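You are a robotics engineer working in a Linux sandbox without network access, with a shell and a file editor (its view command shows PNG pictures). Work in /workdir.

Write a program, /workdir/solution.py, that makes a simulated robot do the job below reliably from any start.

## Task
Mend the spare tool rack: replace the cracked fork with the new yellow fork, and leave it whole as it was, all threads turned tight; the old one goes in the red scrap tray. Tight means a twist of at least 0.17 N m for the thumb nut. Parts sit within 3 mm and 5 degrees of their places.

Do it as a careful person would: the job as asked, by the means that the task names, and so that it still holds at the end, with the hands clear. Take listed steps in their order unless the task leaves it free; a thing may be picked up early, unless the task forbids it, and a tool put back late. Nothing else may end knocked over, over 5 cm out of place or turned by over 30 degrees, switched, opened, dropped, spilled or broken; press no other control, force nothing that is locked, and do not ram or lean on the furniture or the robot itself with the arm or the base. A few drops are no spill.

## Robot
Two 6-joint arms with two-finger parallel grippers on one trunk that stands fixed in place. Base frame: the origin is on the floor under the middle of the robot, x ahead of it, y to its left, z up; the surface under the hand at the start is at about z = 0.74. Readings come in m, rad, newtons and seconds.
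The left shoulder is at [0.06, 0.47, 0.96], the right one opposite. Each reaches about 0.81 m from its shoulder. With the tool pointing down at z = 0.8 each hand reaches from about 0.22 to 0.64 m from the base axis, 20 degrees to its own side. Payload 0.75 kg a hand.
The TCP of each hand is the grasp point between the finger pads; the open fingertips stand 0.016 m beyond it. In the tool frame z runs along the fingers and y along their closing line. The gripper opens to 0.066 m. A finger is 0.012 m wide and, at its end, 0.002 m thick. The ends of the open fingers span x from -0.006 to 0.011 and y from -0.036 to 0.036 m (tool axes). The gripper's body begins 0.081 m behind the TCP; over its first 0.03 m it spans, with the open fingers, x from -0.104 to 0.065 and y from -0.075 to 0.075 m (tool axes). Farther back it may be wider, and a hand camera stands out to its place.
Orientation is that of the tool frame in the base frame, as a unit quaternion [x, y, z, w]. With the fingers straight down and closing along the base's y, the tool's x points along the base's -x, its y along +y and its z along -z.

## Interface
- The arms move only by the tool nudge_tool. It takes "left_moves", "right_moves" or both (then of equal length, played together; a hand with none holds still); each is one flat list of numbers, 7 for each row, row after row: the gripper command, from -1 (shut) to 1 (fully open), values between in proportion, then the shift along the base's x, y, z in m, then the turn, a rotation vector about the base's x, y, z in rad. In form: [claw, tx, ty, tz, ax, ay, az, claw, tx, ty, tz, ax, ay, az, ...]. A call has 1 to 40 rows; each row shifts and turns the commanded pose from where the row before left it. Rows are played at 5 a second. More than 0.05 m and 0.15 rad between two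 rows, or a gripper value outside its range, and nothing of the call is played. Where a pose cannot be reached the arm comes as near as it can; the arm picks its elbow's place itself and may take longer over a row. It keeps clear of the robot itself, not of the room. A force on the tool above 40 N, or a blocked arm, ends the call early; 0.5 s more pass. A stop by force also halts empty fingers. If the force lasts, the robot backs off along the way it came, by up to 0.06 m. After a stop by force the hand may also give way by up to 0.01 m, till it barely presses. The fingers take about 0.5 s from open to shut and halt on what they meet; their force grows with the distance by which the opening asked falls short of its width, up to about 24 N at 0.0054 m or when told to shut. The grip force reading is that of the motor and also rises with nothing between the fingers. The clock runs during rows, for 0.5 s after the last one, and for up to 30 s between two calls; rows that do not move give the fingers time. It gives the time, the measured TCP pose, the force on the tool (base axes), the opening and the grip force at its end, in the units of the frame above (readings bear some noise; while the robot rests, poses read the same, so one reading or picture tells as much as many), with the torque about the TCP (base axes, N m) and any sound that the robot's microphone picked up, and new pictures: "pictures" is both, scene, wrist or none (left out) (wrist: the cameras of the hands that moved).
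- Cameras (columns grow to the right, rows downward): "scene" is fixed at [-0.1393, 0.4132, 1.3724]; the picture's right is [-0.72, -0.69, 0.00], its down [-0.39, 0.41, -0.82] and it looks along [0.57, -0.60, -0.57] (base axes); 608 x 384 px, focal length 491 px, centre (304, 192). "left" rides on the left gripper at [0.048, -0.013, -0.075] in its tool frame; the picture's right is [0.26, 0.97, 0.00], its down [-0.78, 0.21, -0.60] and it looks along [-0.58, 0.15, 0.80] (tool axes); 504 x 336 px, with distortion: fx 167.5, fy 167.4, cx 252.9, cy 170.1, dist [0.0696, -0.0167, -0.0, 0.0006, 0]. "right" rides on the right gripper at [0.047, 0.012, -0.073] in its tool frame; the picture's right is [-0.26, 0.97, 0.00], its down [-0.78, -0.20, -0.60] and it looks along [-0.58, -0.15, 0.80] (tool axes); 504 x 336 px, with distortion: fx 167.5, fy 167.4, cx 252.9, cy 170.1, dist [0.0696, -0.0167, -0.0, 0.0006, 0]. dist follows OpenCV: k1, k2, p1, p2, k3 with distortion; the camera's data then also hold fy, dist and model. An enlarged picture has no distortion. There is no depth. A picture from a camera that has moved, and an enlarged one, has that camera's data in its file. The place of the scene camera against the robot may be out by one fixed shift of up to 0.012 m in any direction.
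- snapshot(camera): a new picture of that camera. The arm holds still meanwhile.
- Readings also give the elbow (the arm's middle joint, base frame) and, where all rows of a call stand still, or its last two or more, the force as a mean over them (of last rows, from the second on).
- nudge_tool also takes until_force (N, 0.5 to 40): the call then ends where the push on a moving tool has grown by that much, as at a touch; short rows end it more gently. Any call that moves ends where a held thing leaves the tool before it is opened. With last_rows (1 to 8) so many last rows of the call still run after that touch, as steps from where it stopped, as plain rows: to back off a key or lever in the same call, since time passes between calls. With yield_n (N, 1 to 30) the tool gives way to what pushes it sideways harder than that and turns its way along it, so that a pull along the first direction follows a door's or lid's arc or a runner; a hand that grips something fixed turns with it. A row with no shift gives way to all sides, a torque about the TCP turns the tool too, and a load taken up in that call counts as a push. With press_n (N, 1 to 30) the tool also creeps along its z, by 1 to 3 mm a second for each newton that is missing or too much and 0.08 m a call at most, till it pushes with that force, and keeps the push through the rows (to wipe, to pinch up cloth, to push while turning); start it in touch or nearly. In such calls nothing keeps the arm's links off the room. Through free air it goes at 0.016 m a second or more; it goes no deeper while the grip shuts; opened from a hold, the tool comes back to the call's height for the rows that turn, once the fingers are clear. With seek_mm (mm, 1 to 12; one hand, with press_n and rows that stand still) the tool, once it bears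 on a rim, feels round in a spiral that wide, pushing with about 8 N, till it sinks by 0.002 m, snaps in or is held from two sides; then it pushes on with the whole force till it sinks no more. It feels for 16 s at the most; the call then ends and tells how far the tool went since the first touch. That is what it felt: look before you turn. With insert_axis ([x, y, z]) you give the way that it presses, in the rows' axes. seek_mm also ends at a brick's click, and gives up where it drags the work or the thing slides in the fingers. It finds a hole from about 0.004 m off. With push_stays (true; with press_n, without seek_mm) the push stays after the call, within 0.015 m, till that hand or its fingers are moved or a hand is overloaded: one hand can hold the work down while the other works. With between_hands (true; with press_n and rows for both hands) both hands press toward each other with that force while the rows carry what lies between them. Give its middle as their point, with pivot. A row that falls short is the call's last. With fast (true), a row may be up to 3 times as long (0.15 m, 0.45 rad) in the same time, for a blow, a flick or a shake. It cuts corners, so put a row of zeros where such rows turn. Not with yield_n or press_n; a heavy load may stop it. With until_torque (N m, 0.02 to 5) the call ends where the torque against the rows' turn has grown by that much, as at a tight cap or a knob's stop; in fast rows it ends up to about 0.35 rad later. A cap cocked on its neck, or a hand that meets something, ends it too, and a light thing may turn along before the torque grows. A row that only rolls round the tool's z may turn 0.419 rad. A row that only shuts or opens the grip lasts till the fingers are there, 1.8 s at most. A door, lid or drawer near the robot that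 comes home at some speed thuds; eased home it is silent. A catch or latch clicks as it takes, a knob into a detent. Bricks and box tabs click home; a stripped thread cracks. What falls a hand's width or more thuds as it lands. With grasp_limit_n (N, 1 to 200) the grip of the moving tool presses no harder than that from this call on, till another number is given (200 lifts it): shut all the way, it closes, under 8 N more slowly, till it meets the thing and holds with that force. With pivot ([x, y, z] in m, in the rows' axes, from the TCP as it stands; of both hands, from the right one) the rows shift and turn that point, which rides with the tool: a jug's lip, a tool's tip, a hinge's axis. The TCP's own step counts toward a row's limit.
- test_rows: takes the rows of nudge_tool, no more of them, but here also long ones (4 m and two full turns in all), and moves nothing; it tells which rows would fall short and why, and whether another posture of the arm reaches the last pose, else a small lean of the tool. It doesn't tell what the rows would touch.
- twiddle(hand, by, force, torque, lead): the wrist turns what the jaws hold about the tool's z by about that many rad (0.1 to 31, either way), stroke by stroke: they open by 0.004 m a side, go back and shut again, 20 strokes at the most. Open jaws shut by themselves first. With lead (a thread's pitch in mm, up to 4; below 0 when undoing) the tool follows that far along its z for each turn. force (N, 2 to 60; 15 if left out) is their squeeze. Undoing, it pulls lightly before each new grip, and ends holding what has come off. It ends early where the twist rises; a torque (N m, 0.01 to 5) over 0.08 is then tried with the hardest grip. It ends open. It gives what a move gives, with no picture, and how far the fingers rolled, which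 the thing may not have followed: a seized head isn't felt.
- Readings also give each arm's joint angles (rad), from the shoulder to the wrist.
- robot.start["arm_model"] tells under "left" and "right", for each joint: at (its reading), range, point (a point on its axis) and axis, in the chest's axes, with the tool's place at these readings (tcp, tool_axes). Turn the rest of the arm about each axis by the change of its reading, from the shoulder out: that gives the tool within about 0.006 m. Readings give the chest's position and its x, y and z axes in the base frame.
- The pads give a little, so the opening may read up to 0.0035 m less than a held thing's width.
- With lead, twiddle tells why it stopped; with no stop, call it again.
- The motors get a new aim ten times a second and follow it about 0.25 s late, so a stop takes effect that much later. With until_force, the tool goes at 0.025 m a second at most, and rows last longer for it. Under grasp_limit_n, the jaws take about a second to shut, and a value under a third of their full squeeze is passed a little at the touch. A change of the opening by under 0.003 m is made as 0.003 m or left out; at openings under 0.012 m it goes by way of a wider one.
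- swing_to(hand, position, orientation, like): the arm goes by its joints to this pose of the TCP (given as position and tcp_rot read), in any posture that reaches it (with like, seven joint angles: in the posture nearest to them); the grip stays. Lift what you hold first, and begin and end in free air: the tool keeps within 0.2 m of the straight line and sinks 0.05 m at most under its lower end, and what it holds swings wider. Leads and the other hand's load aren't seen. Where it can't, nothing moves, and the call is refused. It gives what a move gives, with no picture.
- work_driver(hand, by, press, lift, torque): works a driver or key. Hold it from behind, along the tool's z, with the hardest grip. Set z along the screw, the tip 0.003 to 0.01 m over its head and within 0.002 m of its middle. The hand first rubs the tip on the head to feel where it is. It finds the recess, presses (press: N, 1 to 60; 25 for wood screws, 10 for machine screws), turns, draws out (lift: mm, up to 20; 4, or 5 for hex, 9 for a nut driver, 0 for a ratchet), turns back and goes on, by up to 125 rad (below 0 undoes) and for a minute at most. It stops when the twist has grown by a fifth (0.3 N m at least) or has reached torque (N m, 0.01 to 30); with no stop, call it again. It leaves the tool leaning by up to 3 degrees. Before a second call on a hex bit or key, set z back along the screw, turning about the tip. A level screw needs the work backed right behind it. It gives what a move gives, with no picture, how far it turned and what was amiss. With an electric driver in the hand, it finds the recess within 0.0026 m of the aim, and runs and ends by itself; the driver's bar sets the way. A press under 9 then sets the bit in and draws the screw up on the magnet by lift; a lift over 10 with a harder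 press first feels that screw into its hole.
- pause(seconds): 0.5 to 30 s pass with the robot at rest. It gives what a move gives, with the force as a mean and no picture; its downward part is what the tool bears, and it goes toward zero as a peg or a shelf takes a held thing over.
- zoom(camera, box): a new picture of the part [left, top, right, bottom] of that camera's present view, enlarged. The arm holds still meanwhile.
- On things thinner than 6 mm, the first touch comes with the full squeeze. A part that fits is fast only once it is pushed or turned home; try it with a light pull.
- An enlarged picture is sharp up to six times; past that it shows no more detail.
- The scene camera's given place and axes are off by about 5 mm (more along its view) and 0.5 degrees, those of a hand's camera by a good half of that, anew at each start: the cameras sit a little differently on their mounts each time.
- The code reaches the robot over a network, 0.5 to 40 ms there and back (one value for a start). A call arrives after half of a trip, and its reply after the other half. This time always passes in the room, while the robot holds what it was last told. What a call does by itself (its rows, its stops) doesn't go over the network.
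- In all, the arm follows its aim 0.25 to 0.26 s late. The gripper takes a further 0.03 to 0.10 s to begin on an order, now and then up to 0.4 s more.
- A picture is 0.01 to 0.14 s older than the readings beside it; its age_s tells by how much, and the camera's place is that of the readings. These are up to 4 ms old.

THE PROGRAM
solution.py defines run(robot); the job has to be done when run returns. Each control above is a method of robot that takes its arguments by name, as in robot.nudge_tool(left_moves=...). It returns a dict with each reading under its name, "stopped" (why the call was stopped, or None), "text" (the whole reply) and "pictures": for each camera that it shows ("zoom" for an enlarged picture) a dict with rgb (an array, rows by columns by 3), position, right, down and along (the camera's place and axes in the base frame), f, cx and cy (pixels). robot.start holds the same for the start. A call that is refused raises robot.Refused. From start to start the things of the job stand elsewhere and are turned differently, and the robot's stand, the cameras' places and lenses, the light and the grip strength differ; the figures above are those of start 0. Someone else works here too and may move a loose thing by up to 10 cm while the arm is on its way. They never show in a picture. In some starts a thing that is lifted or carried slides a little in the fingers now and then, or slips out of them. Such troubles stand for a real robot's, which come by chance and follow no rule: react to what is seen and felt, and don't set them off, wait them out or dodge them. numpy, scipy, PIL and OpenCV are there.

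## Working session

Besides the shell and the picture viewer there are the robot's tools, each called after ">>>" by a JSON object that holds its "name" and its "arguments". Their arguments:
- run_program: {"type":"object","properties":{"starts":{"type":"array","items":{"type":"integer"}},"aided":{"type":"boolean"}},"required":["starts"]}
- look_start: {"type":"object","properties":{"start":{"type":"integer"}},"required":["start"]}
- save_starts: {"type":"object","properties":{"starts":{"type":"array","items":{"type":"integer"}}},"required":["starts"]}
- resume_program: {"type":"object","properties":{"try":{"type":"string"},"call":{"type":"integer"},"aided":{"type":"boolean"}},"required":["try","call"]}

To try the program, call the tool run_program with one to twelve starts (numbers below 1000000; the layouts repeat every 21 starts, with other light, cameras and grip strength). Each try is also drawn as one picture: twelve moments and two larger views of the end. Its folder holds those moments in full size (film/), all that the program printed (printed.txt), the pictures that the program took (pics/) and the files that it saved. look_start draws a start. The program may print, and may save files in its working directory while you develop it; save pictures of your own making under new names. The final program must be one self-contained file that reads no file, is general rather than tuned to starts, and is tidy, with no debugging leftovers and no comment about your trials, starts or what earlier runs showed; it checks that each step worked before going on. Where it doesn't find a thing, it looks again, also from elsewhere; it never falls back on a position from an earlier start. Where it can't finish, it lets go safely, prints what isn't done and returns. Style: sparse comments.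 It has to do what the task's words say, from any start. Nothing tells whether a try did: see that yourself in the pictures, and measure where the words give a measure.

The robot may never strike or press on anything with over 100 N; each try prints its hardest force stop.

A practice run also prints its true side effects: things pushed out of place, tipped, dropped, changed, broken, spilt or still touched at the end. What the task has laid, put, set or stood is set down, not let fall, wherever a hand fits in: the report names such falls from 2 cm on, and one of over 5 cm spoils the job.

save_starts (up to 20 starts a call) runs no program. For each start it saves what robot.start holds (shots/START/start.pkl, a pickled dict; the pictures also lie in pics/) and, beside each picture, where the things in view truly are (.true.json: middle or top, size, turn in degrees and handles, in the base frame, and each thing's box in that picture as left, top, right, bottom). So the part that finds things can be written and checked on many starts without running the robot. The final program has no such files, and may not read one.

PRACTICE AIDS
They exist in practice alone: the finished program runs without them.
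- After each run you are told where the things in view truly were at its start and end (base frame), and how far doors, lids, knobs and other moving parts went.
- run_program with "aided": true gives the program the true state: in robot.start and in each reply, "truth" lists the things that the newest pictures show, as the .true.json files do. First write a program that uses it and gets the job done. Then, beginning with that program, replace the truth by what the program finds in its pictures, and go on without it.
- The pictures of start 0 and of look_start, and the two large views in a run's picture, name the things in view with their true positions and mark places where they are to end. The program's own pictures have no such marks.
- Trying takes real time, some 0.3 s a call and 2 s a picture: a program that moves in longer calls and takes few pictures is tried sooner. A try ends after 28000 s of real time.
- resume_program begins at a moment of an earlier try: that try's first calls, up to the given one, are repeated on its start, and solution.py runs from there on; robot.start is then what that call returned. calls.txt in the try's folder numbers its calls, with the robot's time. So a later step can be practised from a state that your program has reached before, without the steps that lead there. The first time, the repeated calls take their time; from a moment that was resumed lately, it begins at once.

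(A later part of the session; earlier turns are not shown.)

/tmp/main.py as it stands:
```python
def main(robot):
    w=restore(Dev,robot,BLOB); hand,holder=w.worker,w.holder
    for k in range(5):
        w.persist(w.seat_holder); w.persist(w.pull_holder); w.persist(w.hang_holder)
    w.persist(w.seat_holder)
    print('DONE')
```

```bash
cd /workdir && cat src/job.py | sed -n 520,945p
```

```text
            if risen > .003 or nut.T[2, 3] > THREAD_TOP - .0001 and self.comes_off(nut):
                nut.hold = held
                return self.lift(nut)
        self.leave_nut()

    def start_nut(self, nut):
        if nut.mounted:
            return True
        if not self.fetch(nut, self.rack_options(nut)):
            return False
        tilt, azimuth, swing, _ = nut.stroke
        phase, plan = min(1, 30 / swing), (tilt, azimuth, swing, 0)
        self.put_on(nut, THREAD_TOP, np.radians(azimuth + phase * swing) - azimuth_of(nut.hold.T))
        self.screw(nut, THREAD_TOP - .002)
        self.turn_nut(nut, plan, phase, -1)
        self.check_hold(self.worker)
        self.screw(nut, THREAD_TOP - (phase + 1) * swing / 360 * LEAD)
        nut.hold, nut.mounted = None, True
        self.leave_nut()
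        return True

    def twist_nut(self, nut, plan):
        """One stroke in short steps, cut short once the twist is past its peak; gives that twist and the phase."""
        hand, peak = self.worker, 0.
        phases = np.linspace(1, -1, int(plan[2] / 3) + 1)
        for start, end in zip(phases, phases[1:]):
            holds = self.turn_nut(nut, plan, start, end)
            now = hand.torque @ hand.read[:3, 2] / hand.read[2, 2]
            peak = max(peak, now)
            self.note(f'twist {now:.2f}', hand, self.nut_pose(nut, plan, end), nut)
            drift = np.linalg.norm((hand.tip - self.nut_pose(nut, plan, end))[:2, 3])
            if not holds or drift > .005 or peak > 1.5 * TIGHT or peak > max(TIGHT, now + .04):
                break
        hand.relax()
        return peak, end

    def tighten(self, nut):
        if not self.start_nut(nut):
            return False
        plan, phase, firm = nut.stroke, 0, 0
        self.reach_nut(nut, plan)
        while nut.T[2, 3] - (plan[2] + plan[3]) / 180 * LEAD > nut.home[2, 3] + .0004:
            self.wind_back(nut, plan, phase, 1)
            if not self.turn_nut(nut, plan, 1, -1):
                self.leave_nut()
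                return False
            phase = -1
        # The twist reads true only while the hand swings about the stud without rolling.
        short = plan[0], plan[1], min(plan[2], 24), 0
        phase *= plan[2] / short[2]
        for _ in range(20):
            level_grip = self.wind_back(nut, short, phase, 1)
            peak, phase = self.twist_nut(nut, short)
            self.note('true', self.worker, self.worker.tip, nut)
            firm = firm + level_grip if peak > TIGHT else 0
            if firm == 3 or self.worker.width < nut.width - .004:
                break
        self.leave_nut()
        nut.tight = firm == 3
        return nut.tight

    def sight_holder(self, hand):
        """Find how far along the fork the holder hangs."""
        holder, best = self.holder, (.4, None)
        self.sight_rack(hand)
        for x in (holder.T[0, 3], SEAT_X, -.066, -.075, -.084):
            if best[0] < .55:
                holder.T = shift(x)
                best = max(best, self.measure(hand, holder, IN_FORK)[::-1], key=first)
        if best[1] is None:
            holder.T = holder.home
            raise Trouble('the tool holder is not seen in the fork')
        holder.T = shift(*best[1][:2, 3])

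    def pull_holder(self):
        hand, holder = self.worker, self.holder
        if not holder.mounted:
            return True
        room = self.room(hand, holder, alone=True)
        options = [holder.grasp(hand, tilt, hand.sign * a) for tilt in (59, 52, 66, 45) for a in (25, 20, 30, 10, 0, 40)]
        score, self.low_grasp = max(((room.rate(hand, [holder.T @ g.T, shift(-.09) @ holder.T @ g.T], .045), g)
                                     for g in options), key=first)
        if not score:
            raise Trouble('the tool holder is out of reach')
        if not holder.hold:
            self.make_way(hand)
            self.travel(hand, holder.T @ self.low_grasp.T @ shift(z=-.07), .05)
            self.sight_holder(hand)
            G = holder.T @ self.low_grasp.T
            hand.settle(G @ shift(z=-.025), .002)
            self.sight_rack(hand)
            hand.settle(G)
            if not self.grip_holder(self.low_grasp):
                return False
            self.attach(holder, self.low_grasp)
        G, hand.load = holder.home @ holder.hold.T, HOLDER_WEIGHT
        for force in (0, 3, 6, 10):
            hand.move(shift(-.03) @ G, .004, force=force * hand.base[:3, :3].T @ (-1, 0, 0))
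            self.note(f'pull {force}', hand, G, holder)
            self.check_hold(hand)
            if hand.tip[0, 3] < G[0, 3] - .022:
                holder.mounted = False
                hand.move(shift(-.085) @ G, .006)
                self.note('out', hand, G, holder)
                return True
        raise Trouble('the tool holder does not come out')

    def grip_holder(self, grasp):
        hand = grasp.hand
        if abs(hand.grip(0) - grasp.width) < .0035:
            return True
        hand.grip(grasp.opening)
        hand.move(hand.tip @ shift(z=-.06), .01)
        return False

    def glide(self, hand, T):
        """The straight joint path that carries the holder upright to T, or None."""
        path = [hand.joints(G) for G in hand.line(T @ self.holder.hold.T, .008)]
        if any(q is None for q in path) or abs(np.diff([hand.q] + path, axis=0)).max() > .2:
            return None
        room, load = self.room(hand), points_of(self.held(hand))
        if all(room.clearance(hand, q, hand.width, load) > .008 for q in path[len(path) // 4:]):
            return path

    def offer_holder(self):
        """Bring the holder to where the other hand can bear it."""
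        hand, helper = self.worker, self.helper
        places = [shift(x, -helper.sign * y, .01) @ turn(z=np.radians(hand.sign * a))
                  for y in np.arange(0, .25, .03) for x in (-.17, -.2) for a in (0, 20, -20, 40, 60)]
        for T in sorted(places, key=lambda T: round(max(self.lever(helper, T), .54), 2)):
            path = self.glide(hand, T)
            if path and self.knob_grasp(T, path[-1])[0] > .7:
                done = hand.follow(path)
                self.check_hold(hand)
                self.inspect(self.holder)
                return done
        raise Trouble('there is no room to hand the tool holder over')

    def knob_grasp(self, T, worker_at=None):
        hand = self.helper
        room = self.room(hand, self.holder, other_at=worker_at)
        inward = apply(hand.base, hand.shoulder) - T[:3, 3]
        azimuth = np.degrees(np.arctan2(-inward[1], -inward[0]))
        options = [inv(T) @ tool(apply(T, (0, 0, KNOB_Z)), azimuth + a * hand.sign, tilt) @ shift(z=.009)
                   for tilt in (30, 38, 22) for a in (0, 20, -20, 40, -40)]
        return max(((room.rate(hand, [T @ G, T @ G @ shift(z=-.06)], .04), Grasp(hand, G, .0105)) for G in options), key=first)

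    def hand_over(self, hand):
        holder, giver = self.holder, self.other(hand)
        if holder.hand is hand:
            return True
        score, grasp = (1, self.low_grasp) if hand is self.worker else self.knob_grasp(holder.pose)
        if not score:
            raise Trouble('the other hand does not reach the tool holder')
        self.travel(hand, holder.pose @ grasp.T @ shift(z=-.06), grasp.opening + .008)
        self.look(hand)
        for back in (.025, 0):
            self.check_hold(giver)
            T, share = self.measure(hand, holder, HANGING)
            if share > .35:
                holder.hold = holder.hold._replace(T=inv(T) @ giver.tip)
            T = holder.pose
            hand.settle(T @ grasp.T @ shift(z=-back), .0012)
        self.note('true at', hand, T @ grasp.T, holder)
        if not self.grip_holder(grasp):
            return False
        self.note('true gripped', hand, T @ grasp.T, holder)
        giver.load, hand.load = 0., HOLDER_WEIGHT
        hand.relax()
        self.release(holder)
        holder.T = T
        self.attach(holder, grasp)
        self.meeting = hand.tip
        giver.grip(giver.width + .008)
        giver.move(giver.tip @ shift(z=-.07), .008)
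        self.check_hold(hand)
        self.note('true handed', hand, T @ grasp.T, holder)
        return True

    def hold_aside(self):
        hand = self.helper
        room, load = self.room(hand, alone=True), points_of(self.held(hand))
        places = [shift(x, self.middle - hand.sign * y, .02) for y in np.arange(.4, .1, -.02) for x in (-.17, -.2, -.14)]
        for place in sorted(places, key=lambda T: round(max(self.lever(hand, T), .55), 2)):
            T = shift(*(place - self.holder.pose)[:3, 3]) @ hand.tip
            if place[1, 3] < .29 + self.middle and room.rate(hand, [T], hand.width) >= 1 \
                    and room.distance(apply(T, load)).min() > .02:
                self.travel(hand, T)
                self.note('parked', hand, T, self.holder)
                return True
        raise Trouble('there is no room to hold the tool holder aside')

    def bring_holder(self):
        if self.holder.hand is self.helper:
            self.make_way(self.helper)
            self.travel(self.helper, self.meeting)
        return self.hand_over(self.worker)

    def hang_holder(self):
        """Slide the holder between the fork's prongs until it meets their noses."""
        hand, holder = self.worker, self.holder
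        at = lambda x, z=0.: shift(x, 0, .0015 + z) @ holder.hold.T
        self.make_way(hand)
        self.inspect(holder, False)
        hand.move(at(-.15, .005), .008)
        self.note('true', hand, at(-.15, .005), holder)
        for z in np.array([0, 0, 0, 0, 1, -1, 0, 1, -1, 2, -2, 3, -3]) * MM:
            hand.settle(at(-.125, z), .002)
            self.check_hold(hand)
            self.sight_rack(hand)
            seen, width = self.inspect(holder), hand.width
            hand.settle(at(-.115, z), .0006)
            self.note('true before', hand, at(-.115, z), holder)
            for x in (-.106, -.098, -.091, -.086, -.082, -.079):
                if not seen or hand.width < width - .001:
                    break
                hand.move(at(x, z), .004)
                self.check_hold(hand)
                self.note(f'true {x}', hand, at(x, z), holder)
                if holder.pose[0, 3] < x - .003:
                    break
            met = holder.pose[0, 3] > -.089 and self.inspect(holder)
            if met and holder.pose[0, 3] > -.089 and abs(holder.pose[2, 3]) < .004 and holder.pose[2, 2] > .99:
                hand.load = 0.
                self.release(holder)
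                holder.T = shift(holder.T[0, 3])
                hand.grip(.05)
                hand.move(hand.tip @ shift(z=-.06), .008)
                self.note('true back', hand, hand.tip, holder)
                return True
            hand.move(at(-.125, z), .004)
        raise Trouble('the tool holder does not go between the prongs')

    def push_holder(self):
        """Push the holder past the fork's noses by its flange; where it jams there, lever it past one nose at a time."""
        hand, holder = self.worker, self.holder
        x, force, free, near = holder.T[0, 3] - .006, 0, True, holder.T[0, 3] > -.07
        side = 0 if near else next(self.sides) * hand.sign
        back, end = (.02, -.07) if side else (FLAT, SEAT_X + .002)
        at = lambda x: tool((x - back, .014 * side, .0105), 0, 58)
        self.travel(hand, at(x) @ shift(z=-.035), .003 if side else .012)
        self.sight_rack(hand)
        hand.settle(at(x), .001)
        while free and force < (4 if x > SEAT_X - .008 else 8) and x < end:
            free = hand.move(at(x + .0025), .003, force=force * hand.base[:3, :3].T @ (1, 0, -.5))
            self.note(f'push {side} {force}', hand, at(x), holder)
            last, x = x, hand.tip[0, 3] + back
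            force += 1.5 * (x < last + .001)
        hand.relax()
        holder.T = shift(min(x, SEAT_X))
        hand.move(hand.tip @ shift(z=-.03), .005)

    def holder_yaw(self, hand):
        """How far the holder is turned, by the straight edge that the flat gives to the top of its flange."""
        view = self.close_up(hand, [(HOLDER[1], self.holder.T)], .004)
        r, y = np.meshgrid(np.arange(FLAT - .003, FLAT + .003, .0002), np.linspace(-.009, .009, 37))
        strip, back, edge = np.stack([-r, y, np.full_like(r, .012)], -1), inv(hand.tip @ hand.mount) @ self.holder.T, {}
        for a in np.arange(-50, 50.1, .5):
            uv = view.project(apply(back @ turn(z=np.radians(a)), strip))
            profile = map_coordinates(view.bright, uv.T[::-1], order=1, mode='nearest').mean(1)
            edge[a] = (profile[:-2] - profile[2:]).max()
        return max(edge, key=edge.get)

    def seat_holder(self):
        """True once the holder is seen in its seat and turned as it was; else pushes it home or turns it."""
        hand, holder = self.worker, self.holder
        room = self.room(hand, holder, alone=True)
        at = lambda tilt, azimuth, back=0.: tool(apply(holder.T, (0, 0, .04)), azimuth, tilt) @ shift(z=.004 - back)
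        tilt, azimuth = max(product((25, 32, 40), np.array([15, 30, 0]) * hand.sign), key=lambda way: room.rate(
            hand, [at(way[0], way[1] + a, back) for a in (-15, 15) for back in (0, .05)], .04))
        self.make_way(hand)
        self.travel(hand, at(tilt, azimuth, .05), .04)
        self.sight_holder(hand)
        if holder.T[0, 3] < SEAT_X - .002:
            self.push_holder()
            return False
        yaw = self.holder_yaw(hand)
        self.note(f'true yaw {yaw}', hand, hand.tip, holder)
        holder.mounted = abs(yaw) < 2.2
        if not holder.mounted:
            half = np.clip(yaw / 2, -15, 15)
            hand.move(at(tilt, azimuth + half, .02), .008)
            hand.settle(at(tilt, azimuth + half))
            hand.grip(0)
            hand.move(at(tilt, azimuth - half), .001)
            hand.relax()
            hand.grip(.04)
            hand.move(at(tilt, azimuth - half, .05), .008)
        return holder.mounted

    def return_holder(self):
        for step in (self.bring_holder, self.hang_holder, self.seat_holder):
            self.persist(step)

    def lay_holder(self):
        """Stand the holder on a clear part of the table and let it over, turning in the fingers, until it lies."""
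        hand, holder = self.holder.hand, self.holder
        if not hand:
            return
        things = Room([item for item in self.items(lambda p: not p.hold) if item[0] is not TABLE_TOP])
        room, length = self.room(hand), holder.hold.T[2, 3] + .075
        for x, y, a in product((-.13, -.17, -.21, -.07, -.01), np.arange(-.44, .44, .02) * hand.sign, (60, 90, 30, 0)):
            foot = shift(x, y + self.middle, TABLE_Z) @ turn(z=np.radians(a * hand.sign))
            grips = [apply(foot @ turn(y=-t), (0, 0, length)) for t in np.linspace(0, np.arccos(.024 / length), 16)]
            arc = [tool(p, a * hand.sign, np.degrees(np.arccos(-hand.tip[2, 2]))) for p in grips]
            axis = np.linspace(foot[:3, 3], grips[-1], 8)
            if things.distance(axis).min() > .03 and (axis[:, :2] > (-.22, -.44)).all() \
                    and axis[:, 1].max() < .31 + self.middle and room.rate(hand, arc[::5], hand.width) > .3:
                self.make_way(hand)
                self.travel(hand, raised(arc[0], .015))
                self.lower(hand, hand.tip, .015)
                hand.load /= 2
                hand.follow(hand.path(arc[1:]))
                hand.load = 0.
                self.release(holder)
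                holder.T = None
                return hand.move(raised(hand.tip, .06), .01)

    def tray_place(self, grasp, room=None, leans=(0, 12, -12)):
        """Where the cracked fork goes in the tray; if that is far off, it is let down on its near edge first."""
        room = room or self.room(grasp.hand, self.old, alone=not self.held(self.other(grasp.hand)))
        middle = shift(-points_of(self.old.items())[:, 0].mean())
        places = [self.tray.T @ shift(z=.002 + .032 * abs(lean)) @ turn(x=lean) @ turn(z=np.radians(a + b)) @ middle
                  for lean in np.radians(leans) for b in (0, 10, -10) for a in (0, 180)]
        return max(((min(self.ease(T, grasp, room), .55), T) for T in places), key=first)

    def tray_options(self, hands):
        rooms = {hand: self.room(hand, self.old, alone=True) for hand in hands}
        return [grasp for grasp in self.any_grasps(self.old, hands) if self.tray_place(grasp, rooms[grasp.hand], [0])[0] > .5]

    def scrapped(self):
        if self.old.hold or self.old.T is None or self.tray.T is None:
            return False
        return (abs(apply(inv(self.tray.T) @ self.old.T, OLD_FORK.verts)[:, :2]) < (.079, .061)).all()

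    def discard(self):
        old, tray = self.old, self.tray
        if self.scrapped():
            return True
        if not old.hold and not self.fetch(old, self.tray_options(self.free_hands())):
            return False
        hand = old.hand
        score, T = self.tray_place(old.hold)
        if not score:
            self.park(old, self.tray_options(self.hands))
            return False
        self.make_way(hand)
        self.travel(hand, raised(self.aim(old, T), .05))
        T, share = self.measure(hand, tray, LOOSE)
        tray.T = T if share > .6 else tray.T
        if not self.set_down(old, self.tray_place(old.hold)[1]):
            raise Lost(tray)
        self.sight(hand, tray)
        return self.scrapped()

    def put_away(self):
        """Take the cracked fork to the tray, or else to the table until a hand that reaches the tray is free."""
        if self.old.hold and self.tray_place(self.old.hold)[0] > .5:
            return self.discard()
        return self.park(self.old, self.tray_options(self.hands))

    def prepare(self):
        for hand in self.hands:
            hand.swing(hand.solve(stand_by(hand)))
        for hand in self.hands * 2:
            if hand.name not in self.orange and self.find_rack(hand):
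                self.survey(hand, 5)
                self.withdraw(hand)
        if len(self.orange) < 2:
            raise Trouble('the hand cameras do not find the rack with its cracked fork')
        self.assign_hands()
        for part in (self.tray, self.new):
            self.search(self.free_hands(), part)

    def mend(self):
        self.prepare()
        self.persist(self.stage, self.new, self.rack_options(self.new))
        self.persist(self.pull_holder)
        self.persist(self.offer_holder)
        self.persist(self.hand_over, self.helper)
        self.persist(self.hold_aside)
        for part in (*self.nuts, self.strip, self.old):
            self.persist(self.dismount, part)
        self.persist(self.mount, self.new)
        self.persist(self.mount, self.strip)
        for nut in self.nuts:
            self.persist(self.tighten, nut)
        self.return_holder()
        self.persist(self.discard)
        for hand in self.hands:
            self.withdraw(hand)

    def clear(self, hand):
        part = self.in_hand(hand)
        if part and not part.mounted:
            self.lower(hand, hand.tip, .2)
            self.release(part)
        self.back_off(hand)
        self.withdraw(hand)

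    def give_up(self):
        """Put down what is held, the holder into the fork if that is clamped, and take the hands away."""
        loose = [part for part in self.parts if part.hold and not part.mounted]
        steps = [(self.persist, self.park, part) for part in loose if part is not self.holder]
        if self.holder in loose:
            steps += [(self.return_holder,)] * any(nut.tight for nut in self.nuts) + [(self.lay_holder,)]
        for step, *arguments in steps + [(self.clear, hand) for hand in (self.worker, self.helper) if hand]:
            try:
                step(*arguments)
            except Exception as trouble:
                print(trouble)

    def undone(self):
        states = {'the cracked fork is not in the scrap tray': self.scrapped(),
                  'the new fork is not on the rack': self.new.mounted,
                  'the clamp strip is not in its place': self.strip.mounted,
                  'the thumb nuts are not both tight': all(nut.tight for nut in self.nuts),
                  'the tool holder is not in its seat': self.holder.mounted}
        return [what for what, done in states.items() if not done]

    def note(self, *arguments):
        pass
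```

```bash
cd /workdir && cat src/world.py src/main.py src/main_dev.py
```

```text
from collections import namedtuple
from find import *
from plan import *

TABLE_AREA = (-.25, .11, -.5, .37)
# How far the hand can lean either way before one of its cameras meets the table (degrees).
TILTS = (-30, 46)


class Grasp(namedtuple('Grasp', 'hand T width')):
    """A hand, the pose of its fingertips on a part, and the part's width there."""

    @property
    def opening(self):
        return min(self.width + .012, OPEN)


class Part:
    def __init__(self, name, meshes, home=None, width=0., grip=(0, 0, 0), depth=0., turns=(0,)):
        self.name, self.meshes, self.home, self.width = name, meshes, home, width
        self.grip, self.depth, self.turns = shift(*grip), depth, turns
        self.T, self.mounted, self.hold, self.lie = home, home is not None, None, 0

    @property
    def height(self):
        return max(m.verts[:, 2].max() for m in self.meshes)

    @property
    def hand(self):
        return self.hold and self.hold.hand

    @property
    def pose(self):
        return self.hand.tip @ inv(self.hold.T) if self.hold else self.T

    def items(self, T=np.eye(4)):
        return [(m, T) for m in self.meshes]

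    def grasp(self, hand, tilt, azimuth=0):
        return Grasp(hand, self.grip @ tool((0, 0, 0), azimuth, tilt) @ shift(z=self.depth), self.width)


class Nut(Part):
    """A thumb nut; its frame stays level, and lie counts the quarter turns by which it has tipped over."""

    def __init__(self, y):
        super().__init__('thumb nut', [NUT], shift(0, y, FORK_H + STRIP_H), .022, depth=.002)
        self.stroke, self.tight = None, True
        self.rest(0)

    def rest(self, lie):
        self.lie, self.meshes, self.grip = lie, [NUT_SHAPES[lie]], shift(z=(.009, .0105, .0075)[lie])
        self.turns = range(0, 360, 180 if lie == 1 else 15)

    def tipping_grasps(self, hands):
        """Grasps that lean as far toward the nut's top as the table allows."""
        return [self.grasp(hand, tilt, a + 180 * (tilt > 0)) for tilt in TILTS[::-1]
                for a in ([0] if self.lie == 1 else self.turns) for hand in hands]

    def tip_up(self):
        T = self.hold.T
        T = NUT_LIES[self.lie - 1] @ inv(NUT_LIES[self.lie]) @ turn(z=-np.arctan2(-T[1, 2], -T[0, 2])) @ T
        self.hold = self.hold._replace(T=T)
        self.rest(self.lie - 1)


class World(Rig):
    """What is known of the rack and the loose parts, in the frame of the cracked fork's station."""

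    def __init__(self, robot):
        super().__init__(robot)
        self.middle, self.orange = 0., {}
        self.old = Part('cracked fork', [OLD_FORK], shift(), .064, (-.005, 0, .0045))
        self.new = Part('new fork', [FORK], shift(), .064, (-.005, 0, .0045))
        self.strip = Part('clamp strip', [STRIP], shift(0, 0, FORK_H), .062, (0, 0, .0045), 0, (0, 180))
        self.nuts = [Nut(STUD_Y), Nut(-STUD_Y)]
        self.holder = Part('tool holder', HOLDER, shift(SEAT_X), .03, (0, 0, .021), .004)
        self.tray = Part('scrap tray', TRAY)
        self.new.T, self.new.mounted = None, False
        self.parts = [self.old, self.new, self.strip, *self.nuts, self.holder, self.tray]

    def items(self, wanted):
        """The rack's fixed meshes and those of the wanted parts, with their poses."""
        out = [(m, shift(0, self.middle)) for m in (RAIL, BASE, TABLE_TOP)] + [(STUD, shift(0, y)) for y in (STUD_Y, -STUD_Y)]
        for y in self.middle + np.array([-PITCH, 0, PITCH]):
            out += station(y) if abs(y) > .01 else []
        return out + [item for p in self.parts if p.pose is not None and wanted(p) for item in p.items(p.pose)]

    def held(self, hand):
        return [item for p in self.parts if p.hand is hand for item in p.items(inv(p.hold.T))]

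    def in_hand(self, hand):
        return next((p for p in self.parts if p.hand is hand), None)

    def other(self, hand):
        return self.hands[hand is self.hands[0]]

    def room(self, hand, *skip, alone=False, other_at=None):
        parts = self.items(lambda p: p.hand is not hand and p not in skip) + [(PLATFORM, hand.base)]
        parts += [(m, shift(0, self.middle) @ L) for m, L in KEEP_OUT]
        if not alone:
            other = self.other(hand)
            q = other.q if other_at is None else other_at
            parts += [(m, other.tip_at(q)) for m in BODY_BOXES + [JAWS]] + [(FOREARM_BOX, other.base @ other.frames(q)[2])]
        return Room(parts)

    def look(self, hand, least=.5):
        return hand.locate(self.items(lambda p: p.mounted), self.held(hand), least=least) > least

    def around(self, hand, part):
        """Everything but the part, as the hand's camera would see it."""
        hands = [hand] + [part.hand] * (part.hand is self.other(hand))
        jaws = [(m, h.tip @ L) for h in hands for m, L in fingers(h.width)]
        return self.items(lambda p: p is not part) + [(SHADE, shift(0, self.middle))] + jaws

    def close_up(self, hand, items, margin):
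        P = apply(inv(hand.tip @ hand.mount), points_of(items))
        uv = P[:, :2] / np.maximum(P[:, 2:], .02)
        pad = margin / max(P[:, 2].min(), .04)
        low, high = np.clip([uv.min(0) - pad, uv.max(0) + pad], (-1.3, -1.), (1.3, .8)) * 168 + (252, 169)
        half = np.clip(max((high - low) / (3, 2)), 50, 150) * np.array([1.5, 1])
        centre = np.clip((low + high) / 2, half, (504, 336) - half)
        return hand.look([int(v) for v in np.r_[centre - half, centre + half]])

    def measure(self, hand, part, spread, margin=.012, firm=False):
        """The part's pose by a close picture, and how well that fits; a farther pose has to fit clearly better."""
        views = [(self.close_up(hand, part.items(part.pose), margin), hand.tip @ hand.mount)]
        others, pivot = self.around(hand, part), part.hold.T if part.hold else part.grip
        refit = lambda T, scale, *reaches: fit(views, part.items(), T, spread * scale, others, reaches, pivot)[:2]
        better = lambda old, new: new if new[1] > old[1] + .08 else old
        best = refit(part.pose, .05, 8, 4, 3)
        best = better(refit(part.pose, 1e-6, 4), best) if firm else best
        best = better(best, refit(part.pose, 1, 30, 16, 8, 4, 3))
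        # The holder's rings look alike, so it is also sought at other heights and leans.
        for lean in (0, -.2, .2, -.4, .4) if part is self.holder and part.hold else ():
            if not lean or best[1] < .45:
                seeds = [part.pose @ shift(x, 0, z) @ pivot @ turn(y=lean) @ inv(pivot)
                         for x in (0, -.004, .004) for z in np.linspace(-.008, .008, 5)]
                T = max((refit(seed, 1, 12, 8, 4, 3) for seed in seeds), key=lambda found: found[1])[0]
                best = better(best, refit(T, 1, 8, 6, 4, 3))
        return best

    def travel(self, hand, T, width=None):
        for _ in range(3):
            hand.anchor()
            load = points_of(self.held(hand))
            path = self.room(hand).route(hand, T, max(hand.width, width or 0), load)
            done = hand.follow(joint_path([hand.q] + path, .016) if len(load) else path)
            self.check_hold(hand)
            if done:
                if gap(hand.tip, T)[0] > .008:
                    hand.swing(path[-1] - hand.lag(path[-1], 0))
                if width is not None:
                    hand.grip(width)
                return
        raise Trouble(f'the {hand.name} arm is blocked')

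    def check_hold(self, hand):
        for part in self.parts:
            if part.hand is hand and hand.width < .4 * part.hold.width:
                part.T, part.hold, hand.load = part.pose, None, 0.
                raise Lost(part)

    def withdraw(self, hand):
        self.travel(hand, hand.base @ stand_by(hand))

    def make_way(self, hand):
        other = self.other(hand)
        if not self.held(other) and gap(other.read, stand_by(other))[0] > .08:
            self.withdraw(other)

    def find_rack(self, hand):
        forks = [(FORK, shift(0, k * PITCH)) for k in (-1, 0, 1)]
        side, other = -hand.sign, self.other(hand)
        if other.name in self.orange:
            poses = [inv(hand.base) @ tool((x, self.middle + side * y, z), 15 * hand.sign, tilt)
                     for x, y, z, tilt in ((-.18, .05, .18, 30), (-.22, .1, .17, 40), (-.17, .12, .2, 20), (-.26, .03, .15, 50))]
        else:
            poses = [tool((x, side * y, z), 0, tilt) for x, y, z, tilt in
                     ((.29, .13, 1.06, 28), (.25, .25, 1.09, 20), (.3, 0, 1.06, 35), (.24, .13, 1.1, 15), (.3, .35, 1.08, 35))]
        calibrated = False
        for q in [hand.solve(T @ inv(TIP)) for T in poses]:
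            if q[2] < LIMITS[2, 0] or not hand.swing(q):
                continue
            calibrated = calibrated or hand.calibrate()
            if not calibrated:
                continue
            view, best = hand.look(FULL), (.55, None)
            C, jaws = hand.read @ TIP @ hand.mount, [(m, hand.read @ TIP @ L) for m, L in fingers(hand.width)]
            for score, T in candidates(view, C, forks, RAIL_Z, (.15, .75, -.5, .5), np.radians(np.arange(-72, 73, 4)), jaws):
                if score > .12:
                    G, share, _ = fit([(view, C)], rack_parts(), T, spread_of(*[.02] * 3, *[.06] * 3), jaws, (24, 16, 10, 6, 3))
                    best = max(best, (share, G), key=first)
            if best[1] is None:
                continue
            reds = np.array([redness(view, C, best[1] @ L) for _, L in forks])
            if np.isnan(reds).any() or reds.max() < np.median(reds) + .12:
                continue
            self.middle = (1 - reds.argmax()) * PITCH
            hand.base = inv(level(best[1], RAIL_Z) @ shift(0, -self.middle))
            seen = hand.base @ best[1] @ shift(0, -self.middle)
            if hand.locate(self.items(lambda p: p.mounted), view=view, guess=seen) > .55:
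                self.orange[hand.name] = (reds.max() + np.median(reds)) / 2
                if other.name not in self.orange:
                    other.base = hand.base
                return True
        hand.swing(hand.solve(stand_by(hand)))
        return False

    def survey(self, hand, count):
        """Look at the rack from those postures in which the hand's pose is the least certain."""
        room = self.room(hand)
        poses = [tool((-.05, self.middle, 0), a * hand.sign, tilt) @ turn(z=roll) @ shift(z=-back)
                 for a in (-25, 15, 55) for tilt, back in ((12, .15), (35, .16), (58, .14)) for roll in (-1.2, 0, 1.2)]
        poses = [T for T in poses if room.rate(hand, [T], OPEN) >= 1 and room.clearance(hand, hand.joints(T), OPEN) > .03]
        for _ in range(min(count, len(poses))):
            doubts = [hand.doubt(hand.solve(inv(hand.base) @ T @ inv(TIP)) - hand.x[6:12]) for T in poses]
            T = poses.pop(int(np.argmax(doubts)))
            if hand.joints(T) is not None:
                self.travel(hand, T)
                self.look(hand, .6)

    def spot(self, hand, part, view):
        """Look for a loose part on the table in a picture."""
        C, others = hand.tip @ hand.mount, self.around(hand, part)
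        yaws = np.radians(np.arange(0, 360 / len(part.turns), 5)) if part not in self.nuts else [0.]
        hiding = [item for item in others if item[0] is not TABLE_TOP]
        best = 1.15, None
        for score, T in candidates(view, C, part.items(), TABLE_Z, TABLE_AREA, yaws, hiding):
            if score < .3:
                break
            G, share, _ = fit([(view, C)], part.items(), T, spread_of(.008, .008, .002, .01, .01, .08), others, (10, 6, 3))
            self.note(f'spot {score:.2f} {share:.2f}', hand, hand.tip, part)
            if part in (self.old, self.new) and (redness(view, C, G) > self.orange[hand.name]) != (part is self.old):
                continue
            best = max(best, (score + share * (share > .4), G), key=first)
        if best[1] is not None:
            part.T = level(best[1], TABLE_Z)
        return best[1] is not None

    def look_for(self, hands, part, place):
        """Look for a part from above a place on the table."""
        rooms = {hand: self.room(hand, alone=not self.held(self.other(hand))) for hand in hands}
        for tilt, azimuth, hand in product((0, 10, 20, 30, 40), (0, 30, 60), hands):
            T = tool((*place, TABLE_Z), azimuth * hand.sign, tilt) @ shift(z=-.22 / np.cos(np.radians(tilt)))
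            if rooms[hand].rate(hand, [T], OPEN) > .7:
                self.make_way(hand)
                self.travel(hand, T, None if self.held(hand) else OPEN)
                return self.spot(hand, part, hand.look(FULL))
        return False

    def search(self, hands, part):
        """Look over the table, at the last known place first, until a loose part is found."""
        near = np.array([-.17, self.middle]) if part.T is None else part.T[:2, 3]
        places, part.T = [np.clip(near, (-.19, -.42), (0, .3))], None
        for xs, y0 in (((-.17, -.04), -.36), ((-.22, -.1, .02), -.28)):
            grid = [(x, y + self.middle) for x in xs for y in np.arange(y0, .33, .16) if x < -.09 or abs(y) > .16]
            places += sorted(grid, key=lambda p: np.linalg.norm(p - near))
        for place in places:
            for again in range(4):
                if not self.look_for(hands, part, place):
                    break
                place, moved = part.T[:2, 3], np.linalg.norm(part.T[:2, 3] - place)
                if again and moved < .015:
                    return
        raise Gone(f'the {part.name} is not to be seen')


class Gone(Trouble):
    pass


class Lost(Trouble):
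    def __init__(self, part):
        super().__init__(f'the {part.name} is not where it should be')
        self.part = part


def stand_by(hand):
    return tool((.26, -.36 * hand.sign, 1.07), 0, 10)


def off_the_table(G):
    """The fingertips' pose, pitched back to a lean that the table allows."""
    tilt = np.degrees(np.arctan2(-G[2, 0], -G[2, 2]))
    return G @ turn(y=np.radians(tilt - np.clip(tilt, *TILTS)))


def level(T, z):
    return shift(*T[:2, 3], z) @ turn(z=np.arctan2(T[1, 0], T[0, 0]))
from job import *


def run(robot):
    job = Job(robot)
    try:
        job.mend()
    except Exception as trouble:
        print(f'Giving up: {trouble}')
        job.give_up()
    print('Not done: ' + '; '.join(job.undone()) if job.undone() else 'The rack is mended.')
def main(robot):
    w=Dev(Spy(robot)); w.rack=truerack(robot)
    try: w.mend()
    except Exception as e:
        print(traceback.format_exc()); why=repr(e); w.give_up(); print('FAILED',why,w.undone(),w.robot.n,w.robot.t)
    else: print('DONE',w.undone(),w.robot.n,w.robot.t)
```

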